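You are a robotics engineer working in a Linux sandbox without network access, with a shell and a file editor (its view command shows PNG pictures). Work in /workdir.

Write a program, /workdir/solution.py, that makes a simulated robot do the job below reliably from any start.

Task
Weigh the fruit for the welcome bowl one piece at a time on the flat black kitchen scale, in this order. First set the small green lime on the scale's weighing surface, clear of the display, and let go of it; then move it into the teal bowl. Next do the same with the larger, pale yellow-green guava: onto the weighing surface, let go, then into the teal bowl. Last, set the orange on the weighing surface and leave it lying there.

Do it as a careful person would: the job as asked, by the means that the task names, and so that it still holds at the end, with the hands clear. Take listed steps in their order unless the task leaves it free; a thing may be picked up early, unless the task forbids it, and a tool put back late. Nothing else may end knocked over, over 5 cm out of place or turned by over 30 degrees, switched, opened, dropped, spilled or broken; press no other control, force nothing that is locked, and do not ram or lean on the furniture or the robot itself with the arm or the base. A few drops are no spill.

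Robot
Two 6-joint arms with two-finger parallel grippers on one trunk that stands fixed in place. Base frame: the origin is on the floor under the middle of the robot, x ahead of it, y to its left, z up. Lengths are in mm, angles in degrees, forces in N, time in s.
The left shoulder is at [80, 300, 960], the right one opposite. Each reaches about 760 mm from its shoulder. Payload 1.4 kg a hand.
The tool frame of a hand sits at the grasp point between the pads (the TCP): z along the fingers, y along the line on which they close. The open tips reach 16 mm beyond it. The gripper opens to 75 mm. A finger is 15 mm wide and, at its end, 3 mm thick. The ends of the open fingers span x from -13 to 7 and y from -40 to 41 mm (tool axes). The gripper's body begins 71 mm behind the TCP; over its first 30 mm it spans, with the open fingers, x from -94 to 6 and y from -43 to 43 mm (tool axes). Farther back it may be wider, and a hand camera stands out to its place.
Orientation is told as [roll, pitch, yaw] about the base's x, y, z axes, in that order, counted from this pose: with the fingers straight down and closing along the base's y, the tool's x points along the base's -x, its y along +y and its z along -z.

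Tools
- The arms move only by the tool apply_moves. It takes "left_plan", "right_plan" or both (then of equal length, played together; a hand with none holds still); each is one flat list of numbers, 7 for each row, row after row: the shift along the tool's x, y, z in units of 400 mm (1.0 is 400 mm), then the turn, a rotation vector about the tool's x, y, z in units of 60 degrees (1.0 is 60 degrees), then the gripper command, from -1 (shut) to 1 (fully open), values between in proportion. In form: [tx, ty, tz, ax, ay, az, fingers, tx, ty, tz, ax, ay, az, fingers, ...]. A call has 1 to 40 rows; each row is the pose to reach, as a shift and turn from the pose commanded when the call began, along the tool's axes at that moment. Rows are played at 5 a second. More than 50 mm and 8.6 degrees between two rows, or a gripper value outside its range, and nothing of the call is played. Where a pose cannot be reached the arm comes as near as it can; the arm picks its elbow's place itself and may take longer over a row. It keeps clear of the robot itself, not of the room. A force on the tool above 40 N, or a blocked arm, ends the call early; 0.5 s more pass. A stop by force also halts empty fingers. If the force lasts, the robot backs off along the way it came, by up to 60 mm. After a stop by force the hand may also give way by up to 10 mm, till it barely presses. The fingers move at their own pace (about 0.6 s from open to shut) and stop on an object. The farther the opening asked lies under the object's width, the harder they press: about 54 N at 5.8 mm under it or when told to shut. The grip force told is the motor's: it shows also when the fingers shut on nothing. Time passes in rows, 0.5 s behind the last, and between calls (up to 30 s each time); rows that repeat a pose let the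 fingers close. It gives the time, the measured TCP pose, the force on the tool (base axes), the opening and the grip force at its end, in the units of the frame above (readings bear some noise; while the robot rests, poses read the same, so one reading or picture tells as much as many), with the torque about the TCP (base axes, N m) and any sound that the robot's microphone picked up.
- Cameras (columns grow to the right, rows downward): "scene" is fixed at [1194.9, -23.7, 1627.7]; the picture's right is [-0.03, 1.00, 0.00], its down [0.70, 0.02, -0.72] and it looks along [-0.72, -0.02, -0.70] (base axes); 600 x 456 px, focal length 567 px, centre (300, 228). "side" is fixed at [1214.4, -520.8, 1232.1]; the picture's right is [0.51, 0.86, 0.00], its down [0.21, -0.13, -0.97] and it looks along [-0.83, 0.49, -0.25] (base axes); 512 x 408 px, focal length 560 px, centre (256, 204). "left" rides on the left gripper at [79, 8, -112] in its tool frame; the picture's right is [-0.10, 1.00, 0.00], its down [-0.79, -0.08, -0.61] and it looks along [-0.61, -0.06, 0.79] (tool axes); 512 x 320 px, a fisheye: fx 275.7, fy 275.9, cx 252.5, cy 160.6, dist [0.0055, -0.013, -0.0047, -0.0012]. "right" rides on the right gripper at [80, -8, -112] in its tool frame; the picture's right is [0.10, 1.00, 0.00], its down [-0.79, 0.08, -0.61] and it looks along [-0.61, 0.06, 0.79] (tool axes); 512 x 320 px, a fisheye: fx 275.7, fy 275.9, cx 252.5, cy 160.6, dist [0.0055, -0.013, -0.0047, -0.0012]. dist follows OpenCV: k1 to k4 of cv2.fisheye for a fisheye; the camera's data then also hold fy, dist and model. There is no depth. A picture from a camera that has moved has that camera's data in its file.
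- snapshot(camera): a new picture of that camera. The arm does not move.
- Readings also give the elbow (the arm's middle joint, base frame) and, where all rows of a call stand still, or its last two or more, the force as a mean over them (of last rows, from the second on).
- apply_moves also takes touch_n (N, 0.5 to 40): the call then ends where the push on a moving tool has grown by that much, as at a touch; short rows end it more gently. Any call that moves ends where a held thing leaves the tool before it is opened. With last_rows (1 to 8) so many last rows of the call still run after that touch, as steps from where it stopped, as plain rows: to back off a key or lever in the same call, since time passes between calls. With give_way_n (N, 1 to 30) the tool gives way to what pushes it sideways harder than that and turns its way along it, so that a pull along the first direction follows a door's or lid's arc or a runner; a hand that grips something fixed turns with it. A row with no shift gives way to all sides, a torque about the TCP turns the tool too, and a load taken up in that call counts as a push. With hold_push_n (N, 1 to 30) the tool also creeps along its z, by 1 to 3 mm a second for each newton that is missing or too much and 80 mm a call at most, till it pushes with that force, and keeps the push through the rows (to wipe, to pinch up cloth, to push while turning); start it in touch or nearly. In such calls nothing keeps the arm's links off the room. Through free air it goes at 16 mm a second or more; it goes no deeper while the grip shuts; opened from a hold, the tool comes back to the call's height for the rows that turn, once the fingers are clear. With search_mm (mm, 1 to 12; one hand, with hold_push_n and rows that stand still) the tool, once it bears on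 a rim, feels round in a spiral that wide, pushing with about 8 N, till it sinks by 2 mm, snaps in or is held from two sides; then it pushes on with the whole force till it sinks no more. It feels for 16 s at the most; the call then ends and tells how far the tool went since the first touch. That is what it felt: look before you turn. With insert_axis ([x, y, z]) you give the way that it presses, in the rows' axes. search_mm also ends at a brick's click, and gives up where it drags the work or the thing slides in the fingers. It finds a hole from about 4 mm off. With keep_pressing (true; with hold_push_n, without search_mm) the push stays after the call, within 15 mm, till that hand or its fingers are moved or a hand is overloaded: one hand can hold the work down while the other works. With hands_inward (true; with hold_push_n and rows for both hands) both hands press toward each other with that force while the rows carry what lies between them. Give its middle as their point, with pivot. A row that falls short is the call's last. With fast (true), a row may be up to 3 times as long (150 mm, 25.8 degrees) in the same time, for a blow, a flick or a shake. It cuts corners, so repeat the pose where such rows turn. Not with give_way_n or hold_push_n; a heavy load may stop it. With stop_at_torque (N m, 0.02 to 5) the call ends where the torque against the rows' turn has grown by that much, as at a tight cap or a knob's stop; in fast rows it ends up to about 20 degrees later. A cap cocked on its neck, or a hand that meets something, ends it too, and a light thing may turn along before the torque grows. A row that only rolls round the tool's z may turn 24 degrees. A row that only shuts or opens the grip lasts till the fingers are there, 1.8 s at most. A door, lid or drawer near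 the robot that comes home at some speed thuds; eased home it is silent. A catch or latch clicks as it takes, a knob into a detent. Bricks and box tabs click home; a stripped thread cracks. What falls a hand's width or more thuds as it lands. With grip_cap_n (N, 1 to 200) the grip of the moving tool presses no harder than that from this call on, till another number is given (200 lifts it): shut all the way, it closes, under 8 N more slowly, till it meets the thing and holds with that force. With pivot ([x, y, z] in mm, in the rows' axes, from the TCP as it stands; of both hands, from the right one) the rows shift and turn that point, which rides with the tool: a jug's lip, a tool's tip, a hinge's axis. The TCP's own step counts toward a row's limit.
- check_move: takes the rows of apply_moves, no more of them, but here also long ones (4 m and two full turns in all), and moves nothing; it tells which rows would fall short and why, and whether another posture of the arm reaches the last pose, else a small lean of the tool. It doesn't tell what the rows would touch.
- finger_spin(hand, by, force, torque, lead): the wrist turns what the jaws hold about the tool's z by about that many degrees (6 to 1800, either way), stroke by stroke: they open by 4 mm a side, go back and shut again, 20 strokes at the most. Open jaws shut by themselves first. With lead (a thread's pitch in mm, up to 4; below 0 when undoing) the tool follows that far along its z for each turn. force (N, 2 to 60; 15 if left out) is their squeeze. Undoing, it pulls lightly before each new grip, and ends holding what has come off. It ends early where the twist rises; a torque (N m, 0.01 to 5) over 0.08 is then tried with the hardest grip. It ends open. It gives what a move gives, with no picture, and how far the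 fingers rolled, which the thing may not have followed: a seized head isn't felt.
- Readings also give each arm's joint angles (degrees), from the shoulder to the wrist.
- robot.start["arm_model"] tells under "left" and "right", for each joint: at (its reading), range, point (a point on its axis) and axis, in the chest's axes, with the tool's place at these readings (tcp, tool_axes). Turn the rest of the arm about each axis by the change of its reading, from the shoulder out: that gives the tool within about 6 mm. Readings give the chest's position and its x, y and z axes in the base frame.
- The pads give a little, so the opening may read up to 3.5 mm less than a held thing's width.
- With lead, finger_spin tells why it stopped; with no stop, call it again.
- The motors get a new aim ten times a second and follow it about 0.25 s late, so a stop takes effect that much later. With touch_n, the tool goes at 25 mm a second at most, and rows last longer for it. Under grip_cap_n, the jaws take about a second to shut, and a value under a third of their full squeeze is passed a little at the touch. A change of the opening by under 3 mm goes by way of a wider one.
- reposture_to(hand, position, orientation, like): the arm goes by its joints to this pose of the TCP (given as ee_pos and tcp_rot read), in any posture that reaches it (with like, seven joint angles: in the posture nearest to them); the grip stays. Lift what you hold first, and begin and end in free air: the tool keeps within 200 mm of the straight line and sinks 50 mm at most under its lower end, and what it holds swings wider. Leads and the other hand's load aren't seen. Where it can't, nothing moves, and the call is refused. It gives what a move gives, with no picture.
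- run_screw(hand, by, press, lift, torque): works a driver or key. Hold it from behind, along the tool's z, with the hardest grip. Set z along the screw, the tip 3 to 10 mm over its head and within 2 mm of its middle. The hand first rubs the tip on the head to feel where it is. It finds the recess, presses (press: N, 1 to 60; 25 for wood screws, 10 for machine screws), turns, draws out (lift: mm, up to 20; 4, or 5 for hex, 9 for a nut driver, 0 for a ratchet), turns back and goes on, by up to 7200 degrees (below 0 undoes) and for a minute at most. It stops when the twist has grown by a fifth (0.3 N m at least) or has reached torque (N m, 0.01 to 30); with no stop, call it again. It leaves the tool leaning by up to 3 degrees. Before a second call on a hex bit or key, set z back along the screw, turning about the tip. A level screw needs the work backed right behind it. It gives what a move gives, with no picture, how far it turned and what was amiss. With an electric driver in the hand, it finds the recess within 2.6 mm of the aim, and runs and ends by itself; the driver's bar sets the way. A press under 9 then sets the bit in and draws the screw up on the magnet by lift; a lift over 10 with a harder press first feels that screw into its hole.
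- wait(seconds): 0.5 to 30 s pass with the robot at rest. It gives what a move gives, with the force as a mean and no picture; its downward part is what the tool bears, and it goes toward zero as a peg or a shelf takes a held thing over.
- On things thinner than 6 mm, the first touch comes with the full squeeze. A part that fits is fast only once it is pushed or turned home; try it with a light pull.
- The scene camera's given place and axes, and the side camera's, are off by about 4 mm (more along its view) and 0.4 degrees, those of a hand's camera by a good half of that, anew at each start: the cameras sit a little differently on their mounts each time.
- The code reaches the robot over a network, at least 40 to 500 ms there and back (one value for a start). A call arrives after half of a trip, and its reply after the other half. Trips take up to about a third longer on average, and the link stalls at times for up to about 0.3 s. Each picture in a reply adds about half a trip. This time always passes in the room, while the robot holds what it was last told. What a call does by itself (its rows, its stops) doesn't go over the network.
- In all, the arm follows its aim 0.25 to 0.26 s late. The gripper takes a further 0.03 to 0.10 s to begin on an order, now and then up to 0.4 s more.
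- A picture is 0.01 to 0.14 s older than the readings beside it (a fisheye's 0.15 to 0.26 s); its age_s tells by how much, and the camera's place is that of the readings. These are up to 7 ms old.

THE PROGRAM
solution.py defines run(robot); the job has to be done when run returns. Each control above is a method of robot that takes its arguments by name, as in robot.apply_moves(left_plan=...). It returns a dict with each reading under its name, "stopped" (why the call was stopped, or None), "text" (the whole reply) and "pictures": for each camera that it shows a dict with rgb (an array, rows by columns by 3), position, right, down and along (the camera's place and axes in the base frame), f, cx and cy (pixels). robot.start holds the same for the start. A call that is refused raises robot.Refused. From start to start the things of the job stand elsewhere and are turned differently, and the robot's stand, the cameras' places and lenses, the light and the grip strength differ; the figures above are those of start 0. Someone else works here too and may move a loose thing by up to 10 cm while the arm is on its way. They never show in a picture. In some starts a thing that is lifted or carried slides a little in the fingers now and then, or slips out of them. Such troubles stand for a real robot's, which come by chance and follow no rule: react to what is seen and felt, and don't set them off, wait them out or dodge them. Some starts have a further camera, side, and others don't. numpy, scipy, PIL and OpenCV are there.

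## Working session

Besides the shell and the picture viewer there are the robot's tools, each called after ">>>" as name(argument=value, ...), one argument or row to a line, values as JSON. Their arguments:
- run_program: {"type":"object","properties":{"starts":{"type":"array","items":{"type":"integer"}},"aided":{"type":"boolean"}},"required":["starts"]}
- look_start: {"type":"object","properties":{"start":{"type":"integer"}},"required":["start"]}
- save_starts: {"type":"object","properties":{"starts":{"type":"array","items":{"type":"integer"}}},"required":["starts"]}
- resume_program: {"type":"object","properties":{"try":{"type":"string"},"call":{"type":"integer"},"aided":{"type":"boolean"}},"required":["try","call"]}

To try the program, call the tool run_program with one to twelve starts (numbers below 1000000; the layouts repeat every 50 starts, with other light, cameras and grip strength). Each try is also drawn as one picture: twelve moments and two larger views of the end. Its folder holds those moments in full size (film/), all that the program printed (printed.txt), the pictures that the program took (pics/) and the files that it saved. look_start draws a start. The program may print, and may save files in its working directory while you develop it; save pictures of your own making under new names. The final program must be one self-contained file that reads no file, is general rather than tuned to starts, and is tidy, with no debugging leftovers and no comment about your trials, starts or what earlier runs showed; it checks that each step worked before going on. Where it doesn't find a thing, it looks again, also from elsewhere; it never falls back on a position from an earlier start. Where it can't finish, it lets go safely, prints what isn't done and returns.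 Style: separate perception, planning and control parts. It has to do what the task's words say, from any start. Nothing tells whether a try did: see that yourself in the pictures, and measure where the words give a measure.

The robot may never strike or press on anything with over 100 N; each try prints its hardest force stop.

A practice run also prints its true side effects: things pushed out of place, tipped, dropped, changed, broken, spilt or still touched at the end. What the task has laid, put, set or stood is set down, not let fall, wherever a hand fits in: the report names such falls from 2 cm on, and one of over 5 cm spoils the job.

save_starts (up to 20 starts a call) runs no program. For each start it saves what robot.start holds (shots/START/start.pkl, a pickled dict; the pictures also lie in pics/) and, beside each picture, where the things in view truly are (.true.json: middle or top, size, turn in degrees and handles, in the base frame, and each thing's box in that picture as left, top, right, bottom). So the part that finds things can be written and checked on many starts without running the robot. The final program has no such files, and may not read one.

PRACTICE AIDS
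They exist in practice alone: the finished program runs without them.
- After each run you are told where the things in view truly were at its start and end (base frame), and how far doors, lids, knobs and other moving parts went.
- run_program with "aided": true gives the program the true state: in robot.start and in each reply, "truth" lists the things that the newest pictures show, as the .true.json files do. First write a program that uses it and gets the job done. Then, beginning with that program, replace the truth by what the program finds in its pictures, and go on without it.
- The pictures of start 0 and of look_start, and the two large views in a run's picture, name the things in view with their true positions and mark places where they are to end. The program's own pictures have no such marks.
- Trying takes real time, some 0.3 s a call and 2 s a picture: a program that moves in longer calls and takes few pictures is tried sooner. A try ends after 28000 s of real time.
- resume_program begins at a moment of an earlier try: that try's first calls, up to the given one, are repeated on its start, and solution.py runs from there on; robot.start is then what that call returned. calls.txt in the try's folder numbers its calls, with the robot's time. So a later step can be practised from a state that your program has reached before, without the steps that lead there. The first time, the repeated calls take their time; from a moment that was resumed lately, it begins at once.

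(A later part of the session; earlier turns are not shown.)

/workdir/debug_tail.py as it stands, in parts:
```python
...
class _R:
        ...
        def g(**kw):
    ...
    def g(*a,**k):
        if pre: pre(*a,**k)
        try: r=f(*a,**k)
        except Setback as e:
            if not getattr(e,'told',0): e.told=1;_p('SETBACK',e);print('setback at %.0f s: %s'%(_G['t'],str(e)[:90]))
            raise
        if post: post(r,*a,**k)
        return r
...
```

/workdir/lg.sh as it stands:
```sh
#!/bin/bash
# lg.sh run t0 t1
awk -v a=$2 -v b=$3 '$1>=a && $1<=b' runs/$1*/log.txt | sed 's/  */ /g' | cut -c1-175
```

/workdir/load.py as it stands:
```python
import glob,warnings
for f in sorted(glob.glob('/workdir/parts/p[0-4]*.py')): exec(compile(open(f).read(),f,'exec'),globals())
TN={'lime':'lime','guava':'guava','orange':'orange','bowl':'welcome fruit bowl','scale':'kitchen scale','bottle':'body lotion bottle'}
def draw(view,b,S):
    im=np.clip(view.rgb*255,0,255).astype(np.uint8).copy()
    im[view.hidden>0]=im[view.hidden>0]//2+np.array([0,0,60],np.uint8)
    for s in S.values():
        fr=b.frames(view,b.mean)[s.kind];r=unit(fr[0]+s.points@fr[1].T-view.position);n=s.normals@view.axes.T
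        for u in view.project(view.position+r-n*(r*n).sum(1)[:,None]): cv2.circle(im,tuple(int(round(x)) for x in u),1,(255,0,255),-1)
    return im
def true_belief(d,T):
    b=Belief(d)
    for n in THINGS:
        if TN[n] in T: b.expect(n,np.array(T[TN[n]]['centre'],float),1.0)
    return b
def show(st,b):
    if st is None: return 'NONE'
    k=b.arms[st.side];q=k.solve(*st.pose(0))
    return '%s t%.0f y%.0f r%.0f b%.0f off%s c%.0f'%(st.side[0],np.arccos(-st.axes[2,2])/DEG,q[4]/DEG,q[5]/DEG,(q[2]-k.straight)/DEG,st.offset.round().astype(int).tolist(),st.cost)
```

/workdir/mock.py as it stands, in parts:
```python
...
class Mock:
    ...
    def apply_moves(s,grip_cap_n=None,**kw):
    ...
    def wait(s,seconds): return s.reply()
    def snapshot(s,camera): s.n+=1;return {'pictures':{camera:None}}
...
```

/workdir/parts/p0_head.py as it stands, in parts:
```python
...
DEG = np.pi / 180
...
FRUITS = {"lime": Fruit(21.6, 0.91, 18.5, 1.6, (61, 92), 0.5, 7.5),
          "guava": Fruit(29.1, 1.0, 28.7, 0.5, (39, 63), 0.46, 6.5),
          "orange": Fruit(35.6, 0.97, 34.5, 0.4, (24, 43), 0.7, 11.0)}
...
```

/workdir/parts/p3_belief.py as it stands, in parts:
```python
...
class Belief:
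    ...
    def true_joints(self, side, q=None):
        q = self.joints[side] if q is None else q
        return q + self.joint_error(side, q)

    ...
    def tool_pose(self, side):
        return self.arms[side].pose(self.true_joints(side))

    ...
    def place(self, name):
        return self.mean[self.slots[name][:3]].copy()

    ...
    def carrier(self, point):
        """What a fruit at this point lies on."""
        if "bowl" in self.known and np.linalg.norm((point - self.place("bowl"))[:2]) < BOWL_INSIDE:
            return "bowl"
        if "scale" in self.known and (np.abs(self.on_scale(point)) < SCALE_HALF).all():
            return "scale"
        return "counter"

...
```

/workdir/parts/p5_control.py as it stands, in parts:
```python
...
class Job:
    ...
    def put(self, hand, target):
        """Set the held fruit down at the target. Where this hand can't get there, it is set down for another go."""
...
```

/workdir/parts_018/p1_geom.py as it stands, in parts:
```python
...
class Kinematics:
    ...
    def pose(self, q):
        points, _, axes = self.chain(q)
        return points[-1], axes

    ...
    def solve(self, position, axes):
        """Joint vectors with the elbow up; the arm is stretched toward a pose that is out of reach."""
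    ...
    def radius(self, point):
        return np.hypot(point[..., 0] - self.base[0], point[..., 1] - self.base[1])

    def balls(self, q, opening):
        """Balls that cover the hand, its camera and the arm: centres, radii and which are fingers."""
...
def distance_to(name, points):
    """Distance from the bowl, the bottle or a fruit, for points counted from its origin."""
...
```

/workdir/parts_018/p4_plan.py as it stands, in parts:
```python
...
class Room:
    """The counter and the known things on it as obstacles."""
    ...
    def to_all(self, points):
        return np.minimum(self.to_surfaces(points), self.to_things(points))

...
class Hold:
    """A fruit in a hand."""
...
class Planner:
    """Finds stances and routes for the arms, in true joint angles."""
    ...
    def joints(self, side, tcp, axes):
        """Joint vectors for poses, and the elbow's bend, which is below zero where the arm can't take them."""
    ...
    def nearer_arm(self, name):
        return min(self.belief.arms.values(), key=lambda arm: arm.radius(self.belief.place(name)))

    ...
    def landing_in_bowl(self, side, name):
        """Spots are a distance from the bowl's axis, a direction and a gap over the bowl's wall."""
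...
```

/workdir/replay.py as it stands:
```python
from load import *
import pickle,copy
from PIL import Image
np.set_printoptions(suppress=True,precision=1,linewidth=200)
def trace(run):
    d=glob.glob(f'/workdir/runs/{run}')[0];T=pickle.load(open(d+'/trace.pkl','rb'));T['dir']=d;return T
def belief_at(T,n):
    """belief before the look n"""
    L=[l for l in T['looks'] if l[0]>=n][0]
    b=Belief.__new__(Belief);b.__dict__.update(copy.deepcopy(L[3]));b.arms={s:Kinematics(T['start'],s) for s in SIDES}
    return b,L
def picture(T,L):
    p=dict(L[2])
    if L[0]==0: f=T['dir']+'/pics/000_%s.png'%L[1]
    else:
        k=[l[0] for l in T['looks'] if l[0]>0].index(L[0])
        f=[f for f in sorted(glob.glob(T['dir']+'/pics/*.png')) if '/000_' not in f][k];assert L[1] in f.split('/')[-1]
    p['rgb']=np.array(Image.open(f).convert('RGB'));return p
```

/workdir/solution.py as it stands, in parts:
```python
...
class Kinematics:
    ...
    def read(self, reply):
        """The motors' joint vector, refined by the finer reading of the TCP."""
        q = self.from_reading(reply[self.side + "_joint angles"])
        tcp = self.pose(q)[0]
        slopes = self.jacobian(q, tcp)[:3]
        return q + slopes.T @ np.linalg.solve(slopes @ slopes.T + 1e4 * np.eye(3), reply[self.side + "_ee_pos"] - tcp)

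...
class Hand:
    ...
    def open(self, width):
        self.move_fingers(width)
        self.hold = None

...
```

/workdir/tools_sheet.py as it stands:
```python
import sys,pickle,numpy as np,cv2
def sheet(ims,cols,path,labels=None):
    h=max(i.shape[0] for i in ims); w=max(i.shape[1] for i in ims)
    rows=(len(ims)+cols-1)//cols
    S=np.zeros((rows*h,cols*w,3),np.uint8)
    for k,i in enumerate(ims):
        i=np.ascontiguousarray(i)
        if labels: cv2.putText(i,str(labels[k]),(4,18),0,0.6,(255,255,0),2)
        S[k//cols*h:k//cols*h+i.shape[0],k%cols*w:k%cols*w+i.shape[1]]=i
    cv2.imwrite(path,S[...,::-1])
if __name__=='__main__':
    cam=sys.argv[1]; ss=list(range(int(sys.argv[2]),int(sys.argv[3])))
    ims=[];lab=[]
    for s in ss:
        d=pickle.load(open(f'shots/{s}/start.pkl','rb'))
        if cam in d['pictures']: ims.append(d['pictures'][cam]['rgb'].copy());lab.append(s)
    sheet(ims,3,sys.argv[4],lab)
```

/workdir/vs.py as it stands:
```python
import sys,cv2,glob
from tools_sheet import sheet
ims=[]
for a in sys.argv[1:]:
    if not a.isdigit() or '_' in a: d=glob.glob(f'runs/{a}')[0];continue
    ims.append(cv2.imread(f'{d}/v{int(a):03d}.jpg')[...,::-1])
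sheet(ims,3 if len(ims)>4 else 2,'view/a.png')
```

```bash
cd /workdir && python3 - <<'E'
from replay import *
T=trace('022_start900034');p=None
for L in T['looks']:
    b=L[5].get(TN['bowl'])
    if b and b['centre']!=p: p=b['centre'];print(L[0],L[1],p)
E
./lg.sh 022_start900034 76 150 | grep -v reached; echo; ./lg.sh 022_start608 76 106
```

```text
6 right [738.0, 37.0, 906.0]
54 left [809.0, -8.0, 906.0]
 77.2 #39 moved 58 miss [-0.5 1.1 0.7] lag [ 0.1 -0.6 0.1 1.3 0.3 0.2] w64.9 
 77.2 #40 look left scale*[1,1] bowl*[1,0] bottle[1,1] lime*[0,2,1] guava*[1,1,0] orange*[0,1,0]
 80.1 #41 moved 43 miss [ 0.1 1.2 -0.9] lag [-0.3 -0.9 0.8 0.3 -0.3 -0.4] w64.9 
 85.8 #44 shut 42.1 8.3
 87.6 #45 moved 32 miss [ 2. -2. 8.4] lag [-0.1 1.3 0.2 0.2 -0.1 -0.2] w42.1 
 87.6 == put bowl [ 2.3 -0. 1.9]
 87.6 stance left at [671. 64.1 932.4] tilt51 yaw0 roll0 bend28 off[ 2.3 -0. 1.9] way[-0.4 0.1 0.9] c37
 91.9 INJECT slip
 99.3 SETBACK injected: the held thing left the tool
 99.3 == recover
 99.3 find lime scale bowl
 99.3 #49 look scene scale*[1,1] bowl*[0,0] bottle*[1,1] lime*[0,2,1] guava*[1,1,0] orange*[0,1,0]
 99.3 == pick lime bowl
 99.3 stance left at [631.4 52.1 893.5] tilt44 yaw-10 roll-13 bend41 off[-3.1 0. 5.9] way[-0.6 0.1 0.8] c20
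 108.3 #51 moved 75 miss [-1. -0.3 2.1] lag [ 0.3 0.9 -0.1 -0. 0.6 0.3] w0.2 
 108.3 #52 look left scale*[2,1] bowl*[1,0] bottle[1,1] lime*[1,2,1] guava*[1,1,0] orange[0,1,0]
 108.3 STANCE left at [632.3 51.8 894.3] tilt45 yaw-11 roll-13 bend42 off[-3.4 0. 6.2] way[-0.7 0.1 0.8] c17
 111.5 #53 moved 53 miss [ 2.1 1.2 -2.3] lag [-0.3 -0.6 0.1 1. 0. -0.2] w65.2 
 111.5 #54 look left scale*[1,1] bowl*[-71,45] bottle[1,1] lime*[1,2,1] guava*[1,1,0] orange[0,1,0]
 113.7 #55 moved 5 miss [-1.3 1.3 -0.5] lag [-0.3 -0.1 -0.3 0.4 -0.6 -0.4] w65.2 
 113.7 #56 look left scale*[1,1] bowl*[-71,46] bottle[1,1] lime*[0,2,1] guava*[0,1,0] orange[0,1,0]
 116.8 #57 moved 43 miss [ 0.5 0.4 -1.5] lag [-0.3 -0.8 0.2 0.3 -0.2 -0.5] w65.2 
 121.5 #59 shut 43.0 5.9
 123.3 #60 moved 32 miss [ 0.8 -1.1 1.8] lag [-0.2 1.1 0.1 -0.1 -0. -0.3] w43.0 
 123.3 INJECT move bowl [ 2.1 70.9 -0. ]
 123.3 == put bowl [-2.5 0. 7.2]
 123.3 stance left at [666.4 -0.5 941.1] tilt55 yaw-1 roll-1 bend27 off[-2.5 0. 7.2] way[-0.4 0.2 0.9] c53
 127.0 #61 moved 82 miss [-1. -3.2 0.5] lag [ 0.3 -0.7 0.4 1.1 -0.4 -0.1] w43.0 
 127.0 #62 look scene scale*[1,1] bowl*[0,0] bottle*[1,1] guava*[0,1,0] orange*[0,1,0]
 127.0 #63 look left scale[1,1] bowl*[0,1] bottle[1,1] guava*[0,1,0] orange[0,1,0]
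 131.6 #64 moved 76 miss [1.1 2.8 0.6] lag [-0.3 -0.5 -0.1 1.1 -0.5 -0.3] w43.0 
 131.6 #65 look scene scale*[1,1] bowl*[0,1] bottle*[1,1] guava*[0,1,0] orange*[0,1,0]
 131.6 #66 look left scale[1,1] bowl*[0,1] bottle[1,1] guava*[0,1,0] orange[0,1,0]
 131.6 STANCE left at [740.6 31.8 944.5] tilt70 yaw8 roll3 bend23 off[-2.5 0. 7.2] way[-0.5 0.3 0.8] c74
 135.3 #67 moved 37 miss [ 1.7 -1.2 -0.2] lag [-0.2 -1.3 1.7 -0.3 -0.3 -0.4] w43.0 
 137.0 #68 moved 22 miss [ -2.8 1.8 -10.4] lag [ 0. -0.8 -0.2 -0.3 0.2 -0.2] w43.0 PRESS
 138.5 #69 moved 11 miss [-4.8 1.1 -7.5] lag [-0. -0.2 -0.1 -2.5 0.2 0. ] w43.0 PRESS
 139.9 #70 open 50.9
 142.4 #71 moved 69 miss [-0.8 0.5 -3.9] lag [-0.2 1.1 -0.3 -0.6 -0.1 -0.2] w50.9 
 144.0 find lime
 144.0 #73 look scene scale*[1,1] bowl*[0,1] bottle*[1,1] lime*[0,-1,-3] guava*[0,1,0] orange*[0,1,0]
 144.0 rests on bowl [842.5 -29.6 898.9]
 144.0 ==== TRANSFER guava scale
 144.0 find guava scale bowl
 144.0 #74 look scene scale*[1,1] bowl*[0,1] bottle*[1,1] lime*[0,-1,-3] guava*[0,1,0] orange*[0,1,0]
 144.0 == pick guava scale
 144.0 stance right at [ 696.9 -174. 903.9] tilt48 yaw14 roll22 bend28 off[-3.4 0. 0.6] way[-0.7 0.1 0.7] c4

 76.6 #36 moved 373 miss [-0.5 -0. -4.7] lag [-0.1 0.5 -0.5 -0. -0.1 0.1] w59.2 
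 80.3 #37 moved 298 miss [-3.7 -1.3 -1.4] lag [-0.1 0. -0.9 0.8 -0.1 0.1] w75.2 
 80.3 #38 look right scale*[-8,0] bowl*[-7,-1] bottle[-9,0] lime*[-8,-1,0] guava*[-7,0,0] orange*[-8,-1,0]
 80.3 STANCE right at [491.8 -27.4 911.2] tilt22 yaw0 roll1 bend42 off[-0.4 0. 5.7] way[-0.3 -0.2 0.9] c0
 83.7 #39 moved 53 miss [2.1 1.3 2. ] lag [-0. -0.3 -0.1 0.1 0.2 0.1] w66.1 
 83.7 #39 reached, miss [-3.1 -0. -0.9] F [3.1, 1.4, 2.0] w 66.1
 83.7 #40 look right scale*[-8,0] bowl*[-7,0] bottle[-9,0] lime*[-8,-1,0] guava[-7,0,0] orange*[-8,0,0]
 86.3 #41 moved 42 miss [2.1 2.7 2.6] lag [-0. 0. -0.7 1.2 0.3 0.3] w66.1 
 87.6 #42 moved 4 miss [-0.4 -1.8 2.2] lag [-0.1 0.9 -0.6 0.5 -0.1 0.1] w66.1 
 87.6 #42 reached, miss [ 0.3 -1.3 -2.5] F [3.1, 2.1, 0.2] w 66.1
 91.7 #44 shut 42.8 5.7
 93.6 #45 moved 33 miss [0.4 0.4 2.5] lag [-0.1 1.6 0. 0.2 -0.1 0.1] w42.8 
 93.6 == put bowl [ 0.1 -0. 3.2]
 93.6 stance right at [665.5 -67.1 936.5] tilt50 yaw4 roll-5 bend28 off[ 0.1 -0. 3.2] way[-0.4 -0.1 0.9] c45
 98.8 #46 moved 176 miss [ 1. -0.2 -6. ] lag [ 0.2 -0.1 -1. 1.6 -0.3 0.1] w42.8 
 98.8 #47 look scene scale*[-8,0] bowl*[-7,-1] bottle*[-9,0] guava*[-7,0,0] orange*[-8,-1,1]
 98.8 #48 look right scale[-8,0] bowl*[-7,0] bottle[-9,0] guava[-7,0,0] orange[-8,-1,0]
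 98.8 STANCE right at [665.9 -67.9 936.5] tilt50 yaw3 roll-6 bend27 off[ 0.1 -0. 3.2] way[-0.4 -0.1 0.9] c45
 103.1 #49 moved 42 miss [ 1.1 -1.4 -3.2] lag [ 0.3 -1.2 0.9 0.2 0.2 0.2] w42.8 
 103.1 #49 reached, miss [ 2.2 -1.4 2.5] F [-3.5, -0.8, -0.5] w 42.8
 104.7 #50 moved 25 miss [-3.9 -2. -8.4] lag [ 0.3 -1.3 0.6 -0.7 -0.1 0.1] w42.8 PRESS
 106.0 #51 moved 9 miss [-4.9 -2.2 -5.8] lag [ 0.2 -1. 0.1 -1.1 -0.4 0.1] w42.8 PRESS
```

View /workdir/runs/022_start900034/film.png

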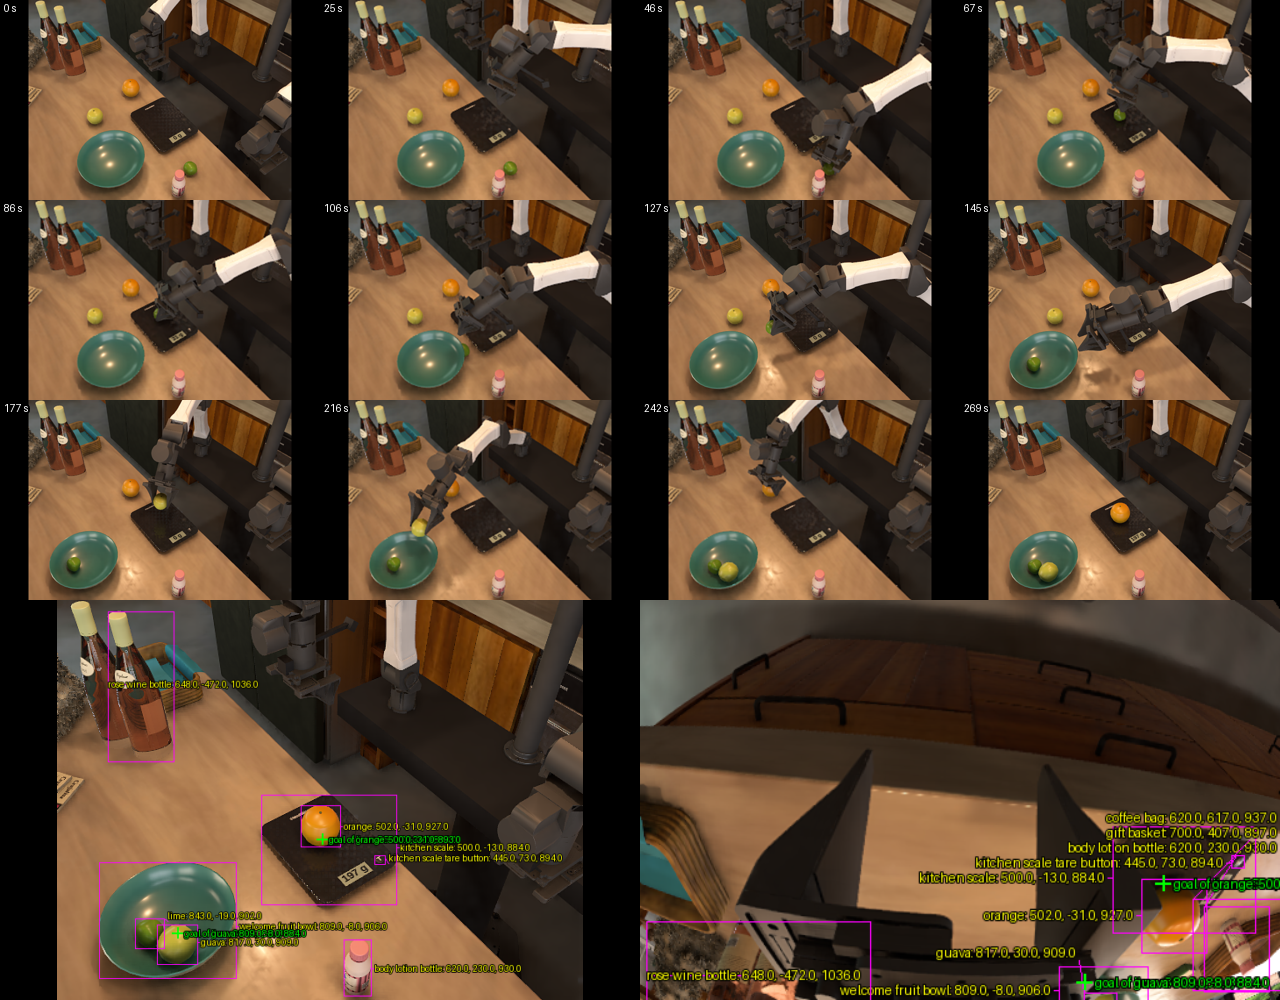

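```bash
cd /workdir && cat > rel.py <<'E'
from replay import *
import sys
for d in sorted(glob.glob('runs/'+sys.argv[1]+'*')):
    T=trace(d[5:]);M=T['moves'];out=[]
    for i,m in enumerate(M[:-1]):
        if m[4] and M[i+1][6]>m[6]+4:
            L=[l for l in T['looks'] if l[0]<m[0]][-1];b,_=belief_at(T,L[0]);b.joints[m[1]]=m[3];h=L[4][m[1]]
            if not h: continue
            tcp,ax=b.tool_pose(m[1]);p=tcp+ax@h['offset']
            if b.carrier(p)=='bowl' and p[2]<975:
                R=np.linalg.norm((p-b.place('bowl'))[:2]);c,r,f=b.arms[m[1]].balls(b.true_joints(m[1]),m[6]);g=distance_to('bowl',c-b.place('bowl'))-r
                out.append('%s R%.0f z%.0f gap%.1f armgap %.1f/%.1f tilt%.0f off%s'%(m[4][0],R,p[2],distance_to('bowl',p-b.place('bowl'))-FRUITS[m[4]].radius,g[f].min(),g[~f].min(),np.arccos(-ax[2,2])/DEG,h['offset'].round()[[0,2]]))
    print(d[5:].ljust(16),' | '.join(out))
E
python3 rel.py 018; python3 rel.py 022; cat parts/p1_geom.py | sed -n 20,184p
```

```text
018_start1007    l R72 z937 gap3.9 armgap 8.1/27.9 tilt55 off[3. 4.] | g R62 z936 gap5.3 armgap 10.3/27.5 tilt56 off[2. 4.]
018_start150     l R72 z935 gap3.1 armgap 3.2/23.9 tilt49 off[-2.  2.] | g R62 z932 gap2.8 armgap 7.6/16.5 tilt52 off[ 2. -0.]
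018_start2005    l R74 z941 gap3.5 armgap 7.2/35.2 tilt58 off[0. 4.] | g R66 z941 gap3.5 armgap 7.3/25.7 tilt57 off[-2. -0.]
018_start301     l R67 z928 gap4.5 armgap 7.0/26.0 tilt47 off[3. 3.] | g R64 z936 gap3.5 armgap 5.7/25.4 tilt48 off[-4. -1.]
018_start3013    l R74 z941 gap3.5 armgap 8.0/27.9 tilt53 off[-2.  2.] | g R64 z940 gap4.9 armgap 10.8/26.6 tilt58 off[ 2. -0.]
018_start456     l R66 z941 gap11.0 armgap 12.4/28.2 tilt55 off[1. 4.] | g R64 z940 gap4.9 armgap 12.4/28.0 tilt58 off[3. 1.]
018_start500032  l R70 z930 gap3.0 armgap 4.0/24.0 tilt55 off[3. 1.] | g R66 z940 gap3.1 armgap 6.6/24.8 tilt56 off[-1. -3.]
018_start5028    l R76 z934 gap-1.0 armgap 7.0/28.1 tilt55 off[4. 5.] | g R66 z936 gap1.6 armgap 7.2/24.8 tilt58 off[3. 0.]
018_start60009   l R67 z951 gap14.2 armgap 22.5/34.9 tilt61 off[5. 4.] | g R63 z937 gap4.7 armgap 7.0/24.8 tilt53 off[-1.  0.]
018_start7022    l R73 z935 gap2.2 armgap 7.3/26.2 tilt50 off[0. 4.] | g R60 z932 gap5.0 armgap 7.5/16.2 tilt53 off[1. 0.]
018_start8027    l R22 z907 gap4.4 armgap 10.0/13.2 tilt48 off[-3.  3.] | g R59 z927 gap3.1 armgap 6.0/15.0 tilt44 off[-3. -1.]
018_start900034  l R71 z947 gap8.8 armgap 17.8/32.5 tilt61 off[5. 3.] | g R62 z939 gap6.4 armgap 12.0/27.3 tilt56 off[2. 2.]
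022_start1111    l R75 z935 gap0.3 armgap 5.0/26.4 tilt54 off[2. 3.] | g R65 z941 gap4.4 armgap 10.8/26.6 tilt58 off[ 1. -1.]
022_start150     l R68 z932 gap5.7 armgap 8.9/26.7 tilt52 off[5. 2.] | g R63 z939 gap5.1 armgap 9.2/26.3 tilt53 off[-1. -0.]
022_start203     l R68 z938 gap7.9 armgap 8.3/25.4 tilt51 off[-0.  3.] | g R62 z938 gap6.0 armgap 8.8/25.1 tilt53 off[-1. -0.]
022_start2214    l R71 z933 gap3.4 armgap 4.1/24.4 tilt52 off[0. 5.] | g R69 z938 gap-0.5 armgap 4.4/23.5 tilt55 off[-2. -4.]
022_start3317    l R73 z938 gap3.4 armgap 7.0/27.6 tilt55 off[1. 3.] | g R62 z937 gap5.7 armgap 8.9/26.7 tilt54 off[-0.  3.]
022_start4420    l R74 z937 gap1.7 armgap 8.2/28.4 tilt52 off[2. 5.] | g R64 z940 gap4.5 armgap 8.3/26.6 tilt54 off[-2.  0.]
022_start5524    l R71 z937 gap4.8 armgap 5.7/24.3 tilt52 off[-1.  2.] | g R66 z935 gap1.3 armgap 6.2/25.7 tilt54 off[-0.  2.]
022_start608     l R70 z938 gap6.1 armgap 9.0/28.4 tilt51 off[0. 3.] | g R68 z933 gap-1.4 armgap 3.0/22.8 tilt58 off[2. 1.]
022_start6626    l R26 z904 gap1.4 armgap 8.0/15.8 tilt57 off[1. 2.] | g R60 z932 gap5.0 armgap 8.8/18.0 tilt47 off[-2. -1.]
022_start900034  l R74 z947 gap6.1 armgap 6.0/34.2 tilt72 off[-3.  7.] | g R70 z943 gap0.4 armgap 6.0/27.4 tilt72 off[4. 5.]

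def ramp(x, zero, one):
    return np.clip((x - zero) / (one - zero), 0, 1)


def ease(t):
    return t * t * (3 - 2 * t)


def spin(vector):
    return Rotation.from_rotvec(vector).as_matrix()


def angle_between(axes, other):
    return np.arccos(np.clip(((axes * other).sum((-1, -2)) - 1) / 2, -1, 1))


def act(axes, vector):
    return (axes @ np.asarray(vector, float)[..., None])[..., 0]


FINGERS_DOWN = turn(1, np.pi)


def hand_axes(heading, tilt, roll):
    """Tool axes with the fingers leaning by tilt from straight down toward the heading."""
    return turn(2, heading) @ turn(1, np.pi - tilt) @ turn(2, roll)


def read_pose(reply, side):
    axes = Rotation.from_euler("xyz", reply[side + "_tcp_rot"], degrees=True).as_matrix() @ FINGERS_DOWN
    return np.array(reply[side + "_ee_pos"], float), axes


class Kinematics:
    """One arm. Joint vectors are (swing, shoulder, elbow, pitch, yaw, roll), alike for both arms."""

    def __init__(self, start, side):
        model = start["arm_model"][side]
        used = [0, 1, 3, 4, 5, 6]
        points = np.array(model["point"])[used] + start["chest position"]
        tool_axes = np.array(model["tool_axes"]).T
        mirror = -1 if side == "left" else 1
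        self.side = side
        self.signs = np.array([mirror, 1, 1, 1, mirror, mirror])
        self.zero = np.array([0, 0, 0, 0, 90, 0])
        limits = (np.array(model["range"])[used].T - self.zero) * self.signs * DEG
        self.low, self.high = limits.min(0), limits.max(0)
        at = self.from_reading(model["at"])
        upper, fore = (turn(2, -at[0]) @ (points[k + 1] - points[k]) for k in (1, 2))
        yaw_axis = np.array(model["axis"][5])
        wrist = points[4] + yaw_axis * ((points[5] - points[4]) @ yaw_axis)
        self.base = np.array([points[0, 0], points[0, 1], points[1, 2]])
        self.offset = np.linalg.norm(points[1] - self.base)
        self.lengths = np.linalg.norm([upper, fore, wrist - points[3]], axis=1)
        self.straight = at[1] + at[2] - np.arctan2(fore[0], fore[2])
        self.tool = tool_axes.T @ (np.array(model["tcp"]) + start["chest position"] - wrist)

    def from_reading(self, angles):
        return (np.array(angles, float)[[0, 1, 3, 4, 5, 6]] - self.zero) * self.signs * DEG

    def to_reading(self, q):
        return np.insert(q / self.signs / DEG + self.zero, 2, 0.0)

    def read(self, reply):
        """The motors' joint vector, refined by the finer reading of the TCP."""
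        q = self.from_reading(reply[self.side + "_joint angles"])
        tcp = self.pose(q)[0]
        slopes = self.jacobian(q, tcp)[:3]
        return q + slopes.T @ np.linalg.solve(slopes @ slopes.T + 1e4 * np.eye(3), reply[self.side + "_ee_pos"] - tcp)

    def chain(self, q):
        """Shoulder, elbow, pitch joint, wrist and TCP, with the axes of the wrist link and the tool."""
        plane = turn(2, q[..., 0])
        link = plane @ turn(1, q[..., 1] + q[..., 2] + q[..., 3])
        axes = link @ turn(0, q[..., 4]) @ turn(2, q[..., 5])
        shoulder = self.base + self.offset * plane[..., 0]
        elbow = shoulder + self.lengths[0] * (plane @ turn(1, q[..., 1]))[..., 2]
        pitch = elbow + self.lengths[1] * (plane @ turn(1, q[..., 1] + q[..., 2] - self.straight))[..., 2]
        wrist = pitch + self.lengths[2] * link[..., 2]
        return (shoulder, elbow, pitch, wrist, wrist + act(axes, self.tool)), link, axes

    def pose(self, q):
        points, _, axes = self.chain(q)
        return points[-1], axes

    def jacobian(self, q, point):
        """Shift of a point on the hand and turn of the hand for each joint, 6 x 6."""
        (shoulder, elbow, pitch, wrist, _), link, axes = self.chain(q)
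        joint_axes = np.array([UP, link[:, 1], link[:, 1], link[:, 1], link[:, 0], axes[:, 2]])
        pivots = np.array([self.base, shoulder, elbow, pitch, wrist, wrist])
        return np.vstack([np.cross(joint_axes, point - pivots).T, joint_axes.T])

    def solve(self, position, axes):
        """Joint vectors with the elbow up; the arm is stretched toward a pose that is out of reach."""
        wrist = position - act(axes, self.tool) - self.base
        swing = np.arctan2(wrist[..., 1], wrist[..., 0])
        local = turn(2, -swing) @ axes
        slope = np.arctan2(local[..., 0, 2], local[..., 2, 2]) % (2 * np.pi)
        yaw = -np.arcsin(np.clip(local[..., 1, 2], -1, 1))
        roll = np.arctan2(local[..., 1, 0], local[..., 1, 1])
        upper, fore, link = self.lengths
        out = np.hypot(wrist[..., 0], wrist[..., 1]) - self.offset - link * np.sin(slope)
        high = wrist[..., 2] - link * np.cos(slope)
        bend = np.arccos(np.clip((out ** 2 + high ** 2 - upper ** 2 - fore ** 2) / (2 * upper * fore), -1, 1))
        shoulder = np.arctan2(out, high) - np.arctan2(fore * np.sin(bend), upper + fore * np.cos(bend))
        elbow = bend + self.straight
        return np.stack([swing, shoulder, elbow, slope - shoulder - elbow, yaw, roll], -1)

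    def azimuth(self, point):
        return np.arctan2(point[..., 1] - self.base[1], point[..., 0] - self.base[0])

    def radius(self, point):
        return np.hypot(point[..., 0] - self.base[0], point[..., 1] - self.base[1])

    def balls(self, q, opening):
        """Balls that cover the hand, its camera and the arm: centres, radii and which are fingers."""
        (shoulder, elbow, pitch, wrist, tcp), link, axes = self.chain(q)
        hand, fingers = hand_balls(self.side, opening)
        centres = tcp[..., None, :] + hand[:, :3] @ np.swapaxes(axes, -1, -2)
        arm = [wrist - 70 * link[..., 0], pitch]
        arm += [a + (b - a) * t for a, b in ((pitch, elbow), (elbow, shoulder)) for t in (0.2, 0.4, 0.6, 0.8, 1.0)]
        radii = np.r_[hand[:, 3], 44, np.full(len(arm) - 1, 40.0)]
        return np.concatenate([centres, np.stack(arm, -2)], -2), radii, np.arange(len(radii)) < fingers


def hand_balls(side, opening):
    """Rows of x, y, z and radius in the tool frame, the fingers' first, and the count of those."""
    finger = np.array([[4, 1.5, 13, 3], [-7, 1.5, 13, 3], [4, 2, 0, 3], [-18, 2, 2, 3], [4, 4, -14, 4],
                       [-28, 4, -12, 4], [4, 6, -28, 6], [-18, 6, -28, 6], [-38, 6, -30, 6], [3, 9, -44, 9],
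                       [-22, 9, -44, 9], [-48, 9, -46, 9]], float)
    root = np.array([[x, 10, -60, 11] for x in (2, -25, -52, -78)], float)
    sided = [(part + [0, opening / 2, 0, 0]) * [1, sign, 1, 1] for part in (finger, root) for sign in (1, -1)]
    body = [[x, y, -86, 17] for x in (-8, -44, -80) for y in (-30, 0, 30)]
    body += [[3, y, -69, 9] for y in (-24, -8, 8, 24)] + [[-44, 0, z, 32] for z in (-115, -145, -175, -205)]
    lean = 1 if side == "left" else -1
    camera = [[x, lean * (x + 44) / 14, -124, 8] for x in (-4, 10, 24, 38, 52, 66)] + [[88, 9 * lean, -123, 19]]
    return np.vstack(sided + [body, camera]), 2 * len(finger)


def bowl_distances():
    """Distance from the bowl's wall for each mm of height (rows) and radius (columns)."""
    free = np.ones((300, 300), np.uint8)
    cv2.fillPoly(free, [np.vstack([BOWL_PROFILE, BOWL_OUTSIDE]).round().astype(np.int32)], 0)
    return cv2.distanceTransform(free, cv2.DIST_L2, cv2.DIST_MASK_PRECISE)


BOWL_DISTANCES = bowl_distances()


def height_in_bowl(name, across):
    """Height over the counter of a fruit's middle when it touches the bowl this far from the bowl's axis."""
    fruit, gaps = FRUITS[name], np.linspace(-0.95, 0.95, 39)
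    wall = np.interp(np.abs(np.asarray(across)[..., None] + gaps * fruit.radius), *BOWL_PROFILE.T)
    return (wall + fruit.height * np.sqrt(1 - gaps ** 2)).max(-1)


def distance_to(name, points):
    """Distance from the bowl, the bottle or a fruit, for points counted from its origin."""
    across, over = np.hypot(points[..., 0], points[..., 1]), points[..., 2]
    if name == "bowl":
        return BOWL_DISTANCES[tuple(np.clip(v + 0.5, 0, 299).astype(int) for v in (over, across))]
    if name == "bottle":
        return np.hypot(np.maximum(across - BOTTLE_RADIUS, 0), np.maximum(over - BOTTLE_HEIGHT, 0))
    return np.hypot(across, over) - FRUITS[name].radius
```

```bash
cd /workdir && sed -n 48,55p runs/022_start608/calls.txt; cat > tmpl.py <<'E'
import numpy as np
from scipy.spatial.transform import Rotation
BACK=%s
def run(robot):
    r=robot.start
    ax=Rotation.from_euler('xyz',r['right_tcp_rot'],degrees=True).as_matrix()@np.diag([-1,1,-1])
    h=ax[:,2]*[1,1,0];h/=np.linalg.norm(h)
    def g(): return [o['centre'] for o in robot.snapshot(camera='scene').get('truth',[]) if o['name'] in('lime','welcome fruit bowl')]
    print(r['right_ee_pos'],g())
    if BACK:
        d=(-h*BACK)@ax/400
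        r=robot.apply_moves(right_plan=[*(d/2),0,0,0,-1]+[*d,0,0,0,-1]*2);print(r['right_ee_pos'],g())
    r=robot.apply_moves(right_plan=[0,0,0,0,0,0,2*51.2/75-1]*3);print(r['right_ee_pos'],g())
    robot.wait(seconds=3);print(g())
E
python3 -c "open('solution.py','w').write(open('tmpl.py').read()%0)"
```

```text
48 99.6 s snapshot
49 103.1 s apply_moves
50 104.7 s apply_moves
51 106.0 s apply_moves
52 107.9 s apply_moves
53 110.3 s apply_moves
54 112.0 s wait
55 112.1 s snapshot
```

>>> resume_program(
  try="022_start608",
  call=51,
  aided=true,
)

```text
start 608: the program ran to its end; ended at 111 s after 5 calls; force stops 0; side effects: gift bowl is still touched; picture: runs/023_start608/film.png
truly, at the start (base frame, mm): lime middle [495.0, 244.0, 893.0], turned -154.0 degrees; kitchen scale pan top [500.0, -28.0, 893.0], turned 180.0 degrees; welcome fruit bowl middle [734.0, -23.0, 906.0], turned -167.0 degrees; guava middle [621.0, -266.0, 904.0], turned 51.0 degrees; orange middle [515.0, -206.0, 909.0], turned 32.0 degrees; kitchen scale tare button middle [445.0, 76.0, 894.0], slid to -0.0 (shut 0.0, open 2.0); body lotion bottle middle [620.0, 230.0, 930.0], turned 75.0 degrees; kitchen scale middle [500.0, -10.0, 884.0], turned 180.0 degrees; rose wine bottle middle [648.0, -472.0, 1036.0], turned 122.0 degrees; gift basket middle [700.0, 410.0, 897.0], turned 94.0 degrees; coffee bag middle [620.0, 620.0, 937.0], turned 75.0 degrees
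truly, at the end (base frame, mm): lime middle [744.0, -19.0, 900.0], turned 16.0 degrees; kitchen scale pan top [500.0, -28.0, 893.0], turned -180.0 degrees; welcome fruit bowl middle [734.0, -23.0, 906.0], turned -166.0 degrees; guava middle [621.0, -266.0, 904.0], turned 51.0 degrees; orange middle [515.0, -206.0, 909.0], turned 32.0 degrees; kitchen scale middle [500.0, -10.0, 884.0], turned -180.0 degrees; kitchen scale tare button middle [445.0, 76.0, 894.0], slid to -0.0 (shut 0.0, open 2.0); body lotion bottle middle [620.0, 230.0, 930.0], turned 75.0 degrees; wrapped aloe gift soap middle [795.0, 230.0, 885.0], turned 160.0 degrees; gadget top drawer middle [651.0, -4.0, 590.0], slid to 0.0 (shut 0.0, open 425.0); rose wine bottle middle [648.0, -472.0, 1036.0], turned 122.0 degrees; chocolate bar middle [878.0, -429.0, 879.0], turned 39.0 degrees; gift basket middle [700.0, 410.0, 897.0], turned 94.0 degrees; chocolate bar middle [900.0, -451.0, 887.0], turned 33.0 degrees
truly, parts that move: kitchen scale tare button slides from 0 (shut) to 2 (open) mm: -0 at the start, -0 to -0 on the way, -0 at the end; bowl drawer slides from 0 (shut) to 425 (open) mm: 0 at the start, 0 to 0 on the way, 0 at the end; gadget top drawer slides from 0 (shut) to 425 (open) mm: 0 at the start, 0 to 0 on the way, 0 at the end
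[674.7, -64.8, 942.9] [[677.0, -64.0, 939.0], [734.0, -23.0, 906.0]]
[672.1, -65.9, 935.3] [[744.0, -19.0, 900.0], [734.0, -23.0, 906.0]]
[[744.0, -19.0, 900.0], [734.0, -23.0, 906.0]]
```

```bash
cd /workdir && cat > t4.py <<'E'
from replay import *
import sys
for run,n in (('022_start608',48),('022_start2214',48),('022_start150',48),('022_start1111',48),('022_start4420',48)):
    T=trace(run);b,L=belief_at(T,n);P=Planner(b);bowl=b.place('bowl')
    side=P.nearer_arm('bowl').side;print(run,side,'radius %.0f'%b.arms[side].radius(bowl))
    for name in ('lime','guava'):
      for R in (72,64,56,48,35):
        P2=Planner(b)
        def land(side,name,R=R):
            rng,loc,c=Planner.landing_in_bowl(P2,side,name);return [[R,-np.pi,0],[R,np.pi,0]],loc,lambda st:0
        P2.landing_in_bowl=land;b.known.discard('lime')
        st=P2.put(side,Hold(name),'bowl')
        if st is None: print('  ',name,R,None);continue
        a=b.arms[side];q=a.solve(*st.pose(0));c,r,f=a.balls(q,st.opening);g=Room(b,[name]).to_all(c)-r
        print('  ',name,R,'z%.0f'%st.centre[2],show(st,b),'gaps %.1f %.1f'%(g[f].min(),g[~f].min()),'dir %.0f'%(st.numbers[1]/DEG))
E
python3 t4.py
```

```text
022_start608 right radius 722
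   lime 72 z925 r t72 y-11 r58 b18 off[-1, 0, 2] c66 gaps 3.3 4.0 dir -104
   lime 64 None
   lime 56 None
   lime 48 None
   lime 35 None
   guava 72 z945 r t53 y1 r-3 b34 off[-2, 0, 0] c1 gaps 10.1 32.6 dir 9
   guava 64 z928 r t53 y5 r-3 b32 off[0, 0, 2] c27 gaps 4.0 14.1 dir 14
   guava 56 z918 r t71 y8 r-39 b20 off[-2, 0, 2] c39 gaps 4.2 8.0 dir 103
   guava 48 z913 r t64 y12 r-19 b19 off[-1, 0, 4] c49 gaps 2.3 4.0 dir 82
   guava 35 z909 r t66 y0 r-35 b18 off[-1, 0, 4] c55 gaps 2.0 4.0 dir 107
022_start2214 left radius 733
   lime 72 None
   lime 64 None
   lime 56 None
   lime 48 None
   lime 35 None
   guava 72 z945 l t54 y0 r-5 b30 off[-3, 0, 0] c1 gaps 10.0 31.5 dir 12
   guava 64 z928 l t54 y-1 r-1 b30 off[0, 0, 8] c39 gaps 4.0 25.3 dir 2
   guava 56 None
   guava 48 None
   guava 35 None
022_start150 left radius 718
   lime 72 z925 l t72 y8 r-60 b20 off[-2, 0, 4] c57 gaps 4.1 6.3 dir 110
   lime 64 None
   lime 56 None
   lime 48 None
   lime 35 None
   guava 72 z945 l t52 y-3 r4 b36 off[-3, 0, 0] c0 gaps 10.2 31.9 dir -11
   guava 64 z928 l t52 y4 r-4 b31 off[1, 0, 2] c26 gaps 4.8 15.0 dir 14
   guava 56 z918 l t60 y-15 r16 b23 off[0, 0, 6] c43 gaps 2.9 6.1 dir -66
   guava 48 z913 l t58 y-7 r16 b22 off[-1, 0, 5] c46 gaps 2.0 4.0 dir -62
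   guava 35 z909 l t57 y1 r16 b20 off[-1, 0, 6] c48 gaps 3.1 4.1 dir -58
022_start1111 right radius 741
   lime 72 None
   lime 64 None
   lime 56 None
   lime 48 None
   lime 35 None
   guava 72 z945 r t56 y-4 r2 b31 off[-2, 0, 0] c1 gaps 10.0 26.1 dir -9
   guava 64 z928 r t57 y2 r-4 b29 off[1, 0, 3] c38 gaps 3.0 12.7 dir 15
   guava 56 None
   guava 48 None
   guava 35 None
022_start4420 right radius 726
   lime 72 z925 r t79 y9 r-48 b22 off[0, 0, 5] c53 gaps 3.7 7.2 dir 110
   lime 64 None
   lime 56 None
   lime 48 None
   lime 35 None
   guava 72 z945 r t54 y1 r-5 b35 off[-2, 0, 0] c1 gaps 10.1 31.5 dir 11
   guava 64 z928 r t54 y-1 r6 b31 off[1, 0, 2] c30 gaps 4.0 14.5 dir -18
   guava 56 None
   guava 48 None
   guava 35 z909 r t68 y1 r-37 b15 off[0, 0, 5] c64 gaps 2.0 4.1 dir 111
```

```bash
cd /workdir && cat > t5.py <<'E'
from replay import *
for run,n in (('022_start608',48),('022_start2214',48)):
  T=trace(run);b,L=belief_at(T,n);b.known.discard('lime')
  for x in (780,800,815,830,845,860):
    b.mean[b.slots['bowl'][:2]]=[x,0];P=Planner(b)
    side=P.nearer_arm('bowl').side;out='radius %.0f'%b.arms[side].radius(b.place('bowl'))
    for name in ('lime','guava'):
        st=P.put(side,Hold(name),'bowl')
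        out+=' | '+(show(st,b)+' z%.0f R%.0f gap%.0f'%(st.centre[2],st.numbers[0],st.numbers[2]) if st else 'None')
    print(out)
E
python3 t5.py; ./lg.sh 022_start5524 85 118 | grep -v reached
```

```text
radius 780 | l t64 y1 r5 b26 off[-1, 0, 2] c62 z942 R78 gap3 | l t66 y6 r6 b27 off[-2, 0, 2] c41 z946 R72 gap1
radius 799 | l t69 y1 r3 b25 off[-1, 0, 2] c68 z944 R79 gap2 | l t69 y2 r4 b22 off[-2, 0, 2] c49 z947 R73 gap0
radius 813 | l t70 y-0 r-0 b19 off[-1, 0, 5] c80 z944 R79 gap2 | l t72 y2 r10 b21 off[-2, 0, 3] c64 z954 R77 gap0
radius 827 | l t74 y3 r11 b18 off[-1, 0, 8] c107 z947 R79 gap5 | l t76 y4 r17 b20 off[-2, 0, 4] c81 z957 R79 gap1
radius 841 | l t79 y6 r22 b17 off[0, 0, 9] c138 z951 R79 gap9 | l t80 y5 r23 b17 off[-1, 0, 7] c106 z958 R79 gap2
radius 855 | l t76 y-11 r-103 b17 off[-4, 0, 9] c243 z962 R79 gap20 | l t78 y11 r102 b17 off[-3, 0, 8] c217 z970 R79 gap14
radius 780 | l t64 y4 r7 b25 off[-1, 0, 2] c63 z942 R78 gap3 | l t67 y9 r7 b26 off[-2, 0, 2] c41 z945 R72 gap1
radius 799 | l t69 y4 r5 b24 off[-1, 0, 2] c68 z944 R79 gap3 | l t70 y4 r6 b22 off[-1, 0, 3] c51 z947 R73 gap0
radius 812 | l t70 y3 r1 b19 off[-1, 0, 5] c81 z944 R79 gap3 | l t72 y1 r10 b22 off[-2, 0, 3] c64 z954 R77 gap0
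radius 826 | l t74 y2 r12 b17 off[-1, 0, 8] c107 z947 R79 gap6 | l t76 y3 r16 b20 off[-2, 0, 5] c81 z957 R79 gap1
radius 840 | l t79 y7 r23 b16 off[0, 0, 8] c139 z951 R79 gap9 | l t80 y5 r23 b17 off[-1, 0, 7] c105 z957 R79 gap1
radius 854 | l t76 y-12 r-103 b17 off[-3, 0, 9] c242 z962 R79 gap21 | l t77 y-12 r-103 b17 off[-3, 0, 8] c216 z970 R79 gap14
 91.2 #45 moved 375 miss [ 2.1 -1.7 -2.2] lag [ 0.1 0.5 -0.5 -0.2 -0.2 0.3] w58.8 
 94.4 #46 moved 260 miss [-0.1 4.3 -2.1] lag [-0.5 0.2 -0.7 0.7 -0.6 -0.2] w75.1 
 94.4 #47 look right scale*[-4,2] bowl*[-4,3] bottle[-4,6] lime[-3,2,0] guava*[-2,3,0] orange*[-3,2,1]
 94.4 find lime
 94.4 #48 look scene scale*[-4,2] bowl*[-4,3] bottle*[-4,6] lime*[-3,2,0] guava*[-2,4,0] orange*[-3,2,1]
 94.4 STANCE right at [498.8 -28.2 911.4] tilt52 yaw2 roll2 bend92 off[0.3 0. 3.6] way[-0.7 -0.4 0.6] c2
 99.5 #49 moved 61 miss [ 3.3 -0.1 7.5] lag [-0.1 -0.7 0.6 0.7 -0.1 -0.4] w66.1 
 100.8 #50 moved 8 miss [-0.7 -1.6 1.9] lag [ 0.1 0.4 0.4 -0.1 0. -0.2] w66.1 
 100.8 #51 look right scale*[-4,2] bowl*[-4,3] bottle[-4,6] lime*[-3,1,1] guava*[-2,3,0] orange[-2,2,1]
 103.0 #52 moved 5 miss [-0.2 -0.4 2.7] lag [ 0.2 0.7 0.3 -0.3 -0.1 0. ] w66.1 
 103.0 #53 look right scale*[-4,2] bowl*[-4,3] bottle[-4,6] lime*[29,19,1] guava*[-2,3,0] orange[-3,1,1]
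 103.0 SETBACK the lime has moved
 103.0 == recover
 105.6 #54 open 74.9
 107.8 #55 moved 59 miss [-1.8 0.6 -0.3] lag [-0. 0.5 0.5 -1.1 -0.3 -0.1] w74.9 
 107.8 find lime scale bowl
 107.8 #56 look scene scale*[-4,2] bowl*[-4,3] bottle*[-3,6] lime*[-4,-2,5] guava*[-2,3,0] orange*[-3,2,1]
 107.8 == pick lime bowl
 107.8 stance left at [498.4 -31.5 915.6] tilt30 yaw-0 roll2 bend42 off[-1.1 0. 2.7] way[-0.4 0.3 0.9] c0
 116.2 #58 moved 269 miss [-0. 0.1 -0.9] lag [ 0.1 0.5 0.5 -0.6 -0. 0. ] w74.9 
```

```bash
cd /workdir && python3 crop.py lime 022_start5524:47,51,53,56 && python3 - <<'E'
from replay import *
T=trace('022_start5524')
for L in T['looks']:
    if 40<L[0]<66: print(L[0],L[1],L[5].get('lime'))
E
cp view/a.png view/b.png; python3 vs.py 022_start5524 47 51 53 56
```

```text
41 left {'name': 'lime', 'centre': [502.0, -30.0, 911.0], 'size': [48.0, 46.0, 44.0], 'yaw': -121.0, 'tilt': 43, 'foot_top_z': [873.0, 949.0]}
43 left {'name': 'lime', 'centre': [502.0, -30.0, 911.0], 'size': [48.0, 46.0, 44.0], 'yaw': -121.0, 'tilt': 43, 'foot_top_z': [873.0, 949.0]}
44 scene {'name': 'lime', 'centre': [502.0, -30.0, 911.0], 'size': [48.0, 46.0, 44.0], 'yaw': -121.0, 'tilt': 43, 'foot_top_z': [873.0, 949.0]}
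47 right {'name': 'lime', 'centre': [502.0, -30.0, 911.0], 'size': [48.0, 46.0, 44.0], 'yaw': -121.0, 'tilt': 43, 'foot_top_z': [873.0, 949.0]}
48 scene {'name': 'lime', 'centre': [502.0, -30.0, 911.0], 'size': [48.0, 46.0, 44.0], 'yaw': -121.0, 'tilt': 43, 'foot_top_z': [873.0, 949.0]}
51 right {'name': 'lime', 'centre': [502.0, -30.0, 911.0], 'size': [48.0, 46.0, 44.0], 'yaw': -121.0, 'tilt': 43, 'foot_top_z': [873.0, 949.0]}
53 right {'name': 'lime', 'centre': [502.0, -30.0, 911.0], 'size': [48.0, 46.0, 44.0], 'yaw': -121.0, 'tilt': 43, 'foot_top_z': [873.0, 949.0]}
56 scene {'name': 'lime', 'centre': [502.0, -30.0, 911.0], 'size': [48.0, 46.0, 44.0], 'yaw': -121.0, 'tilt': 43, 'foot_top_z': [873.0, 949.0]}
61 left {'name': 'lime', 'centre': [502.0, -30.0, 911.0], 'size': [48.0, 46.0, 44.0], 'yaw': -121.0, 'tilt': 43, 'foot_top_z': [873.0, 949.0]}
63 left {'name': 'lime', 'centre': [502.0, -30.0, 911.0], 'size': [48.0, 46.0, 44.0], 'yaw': -121.0, 'tilt': 43, 'foot_top_z': [873.0, 949.0]}
```

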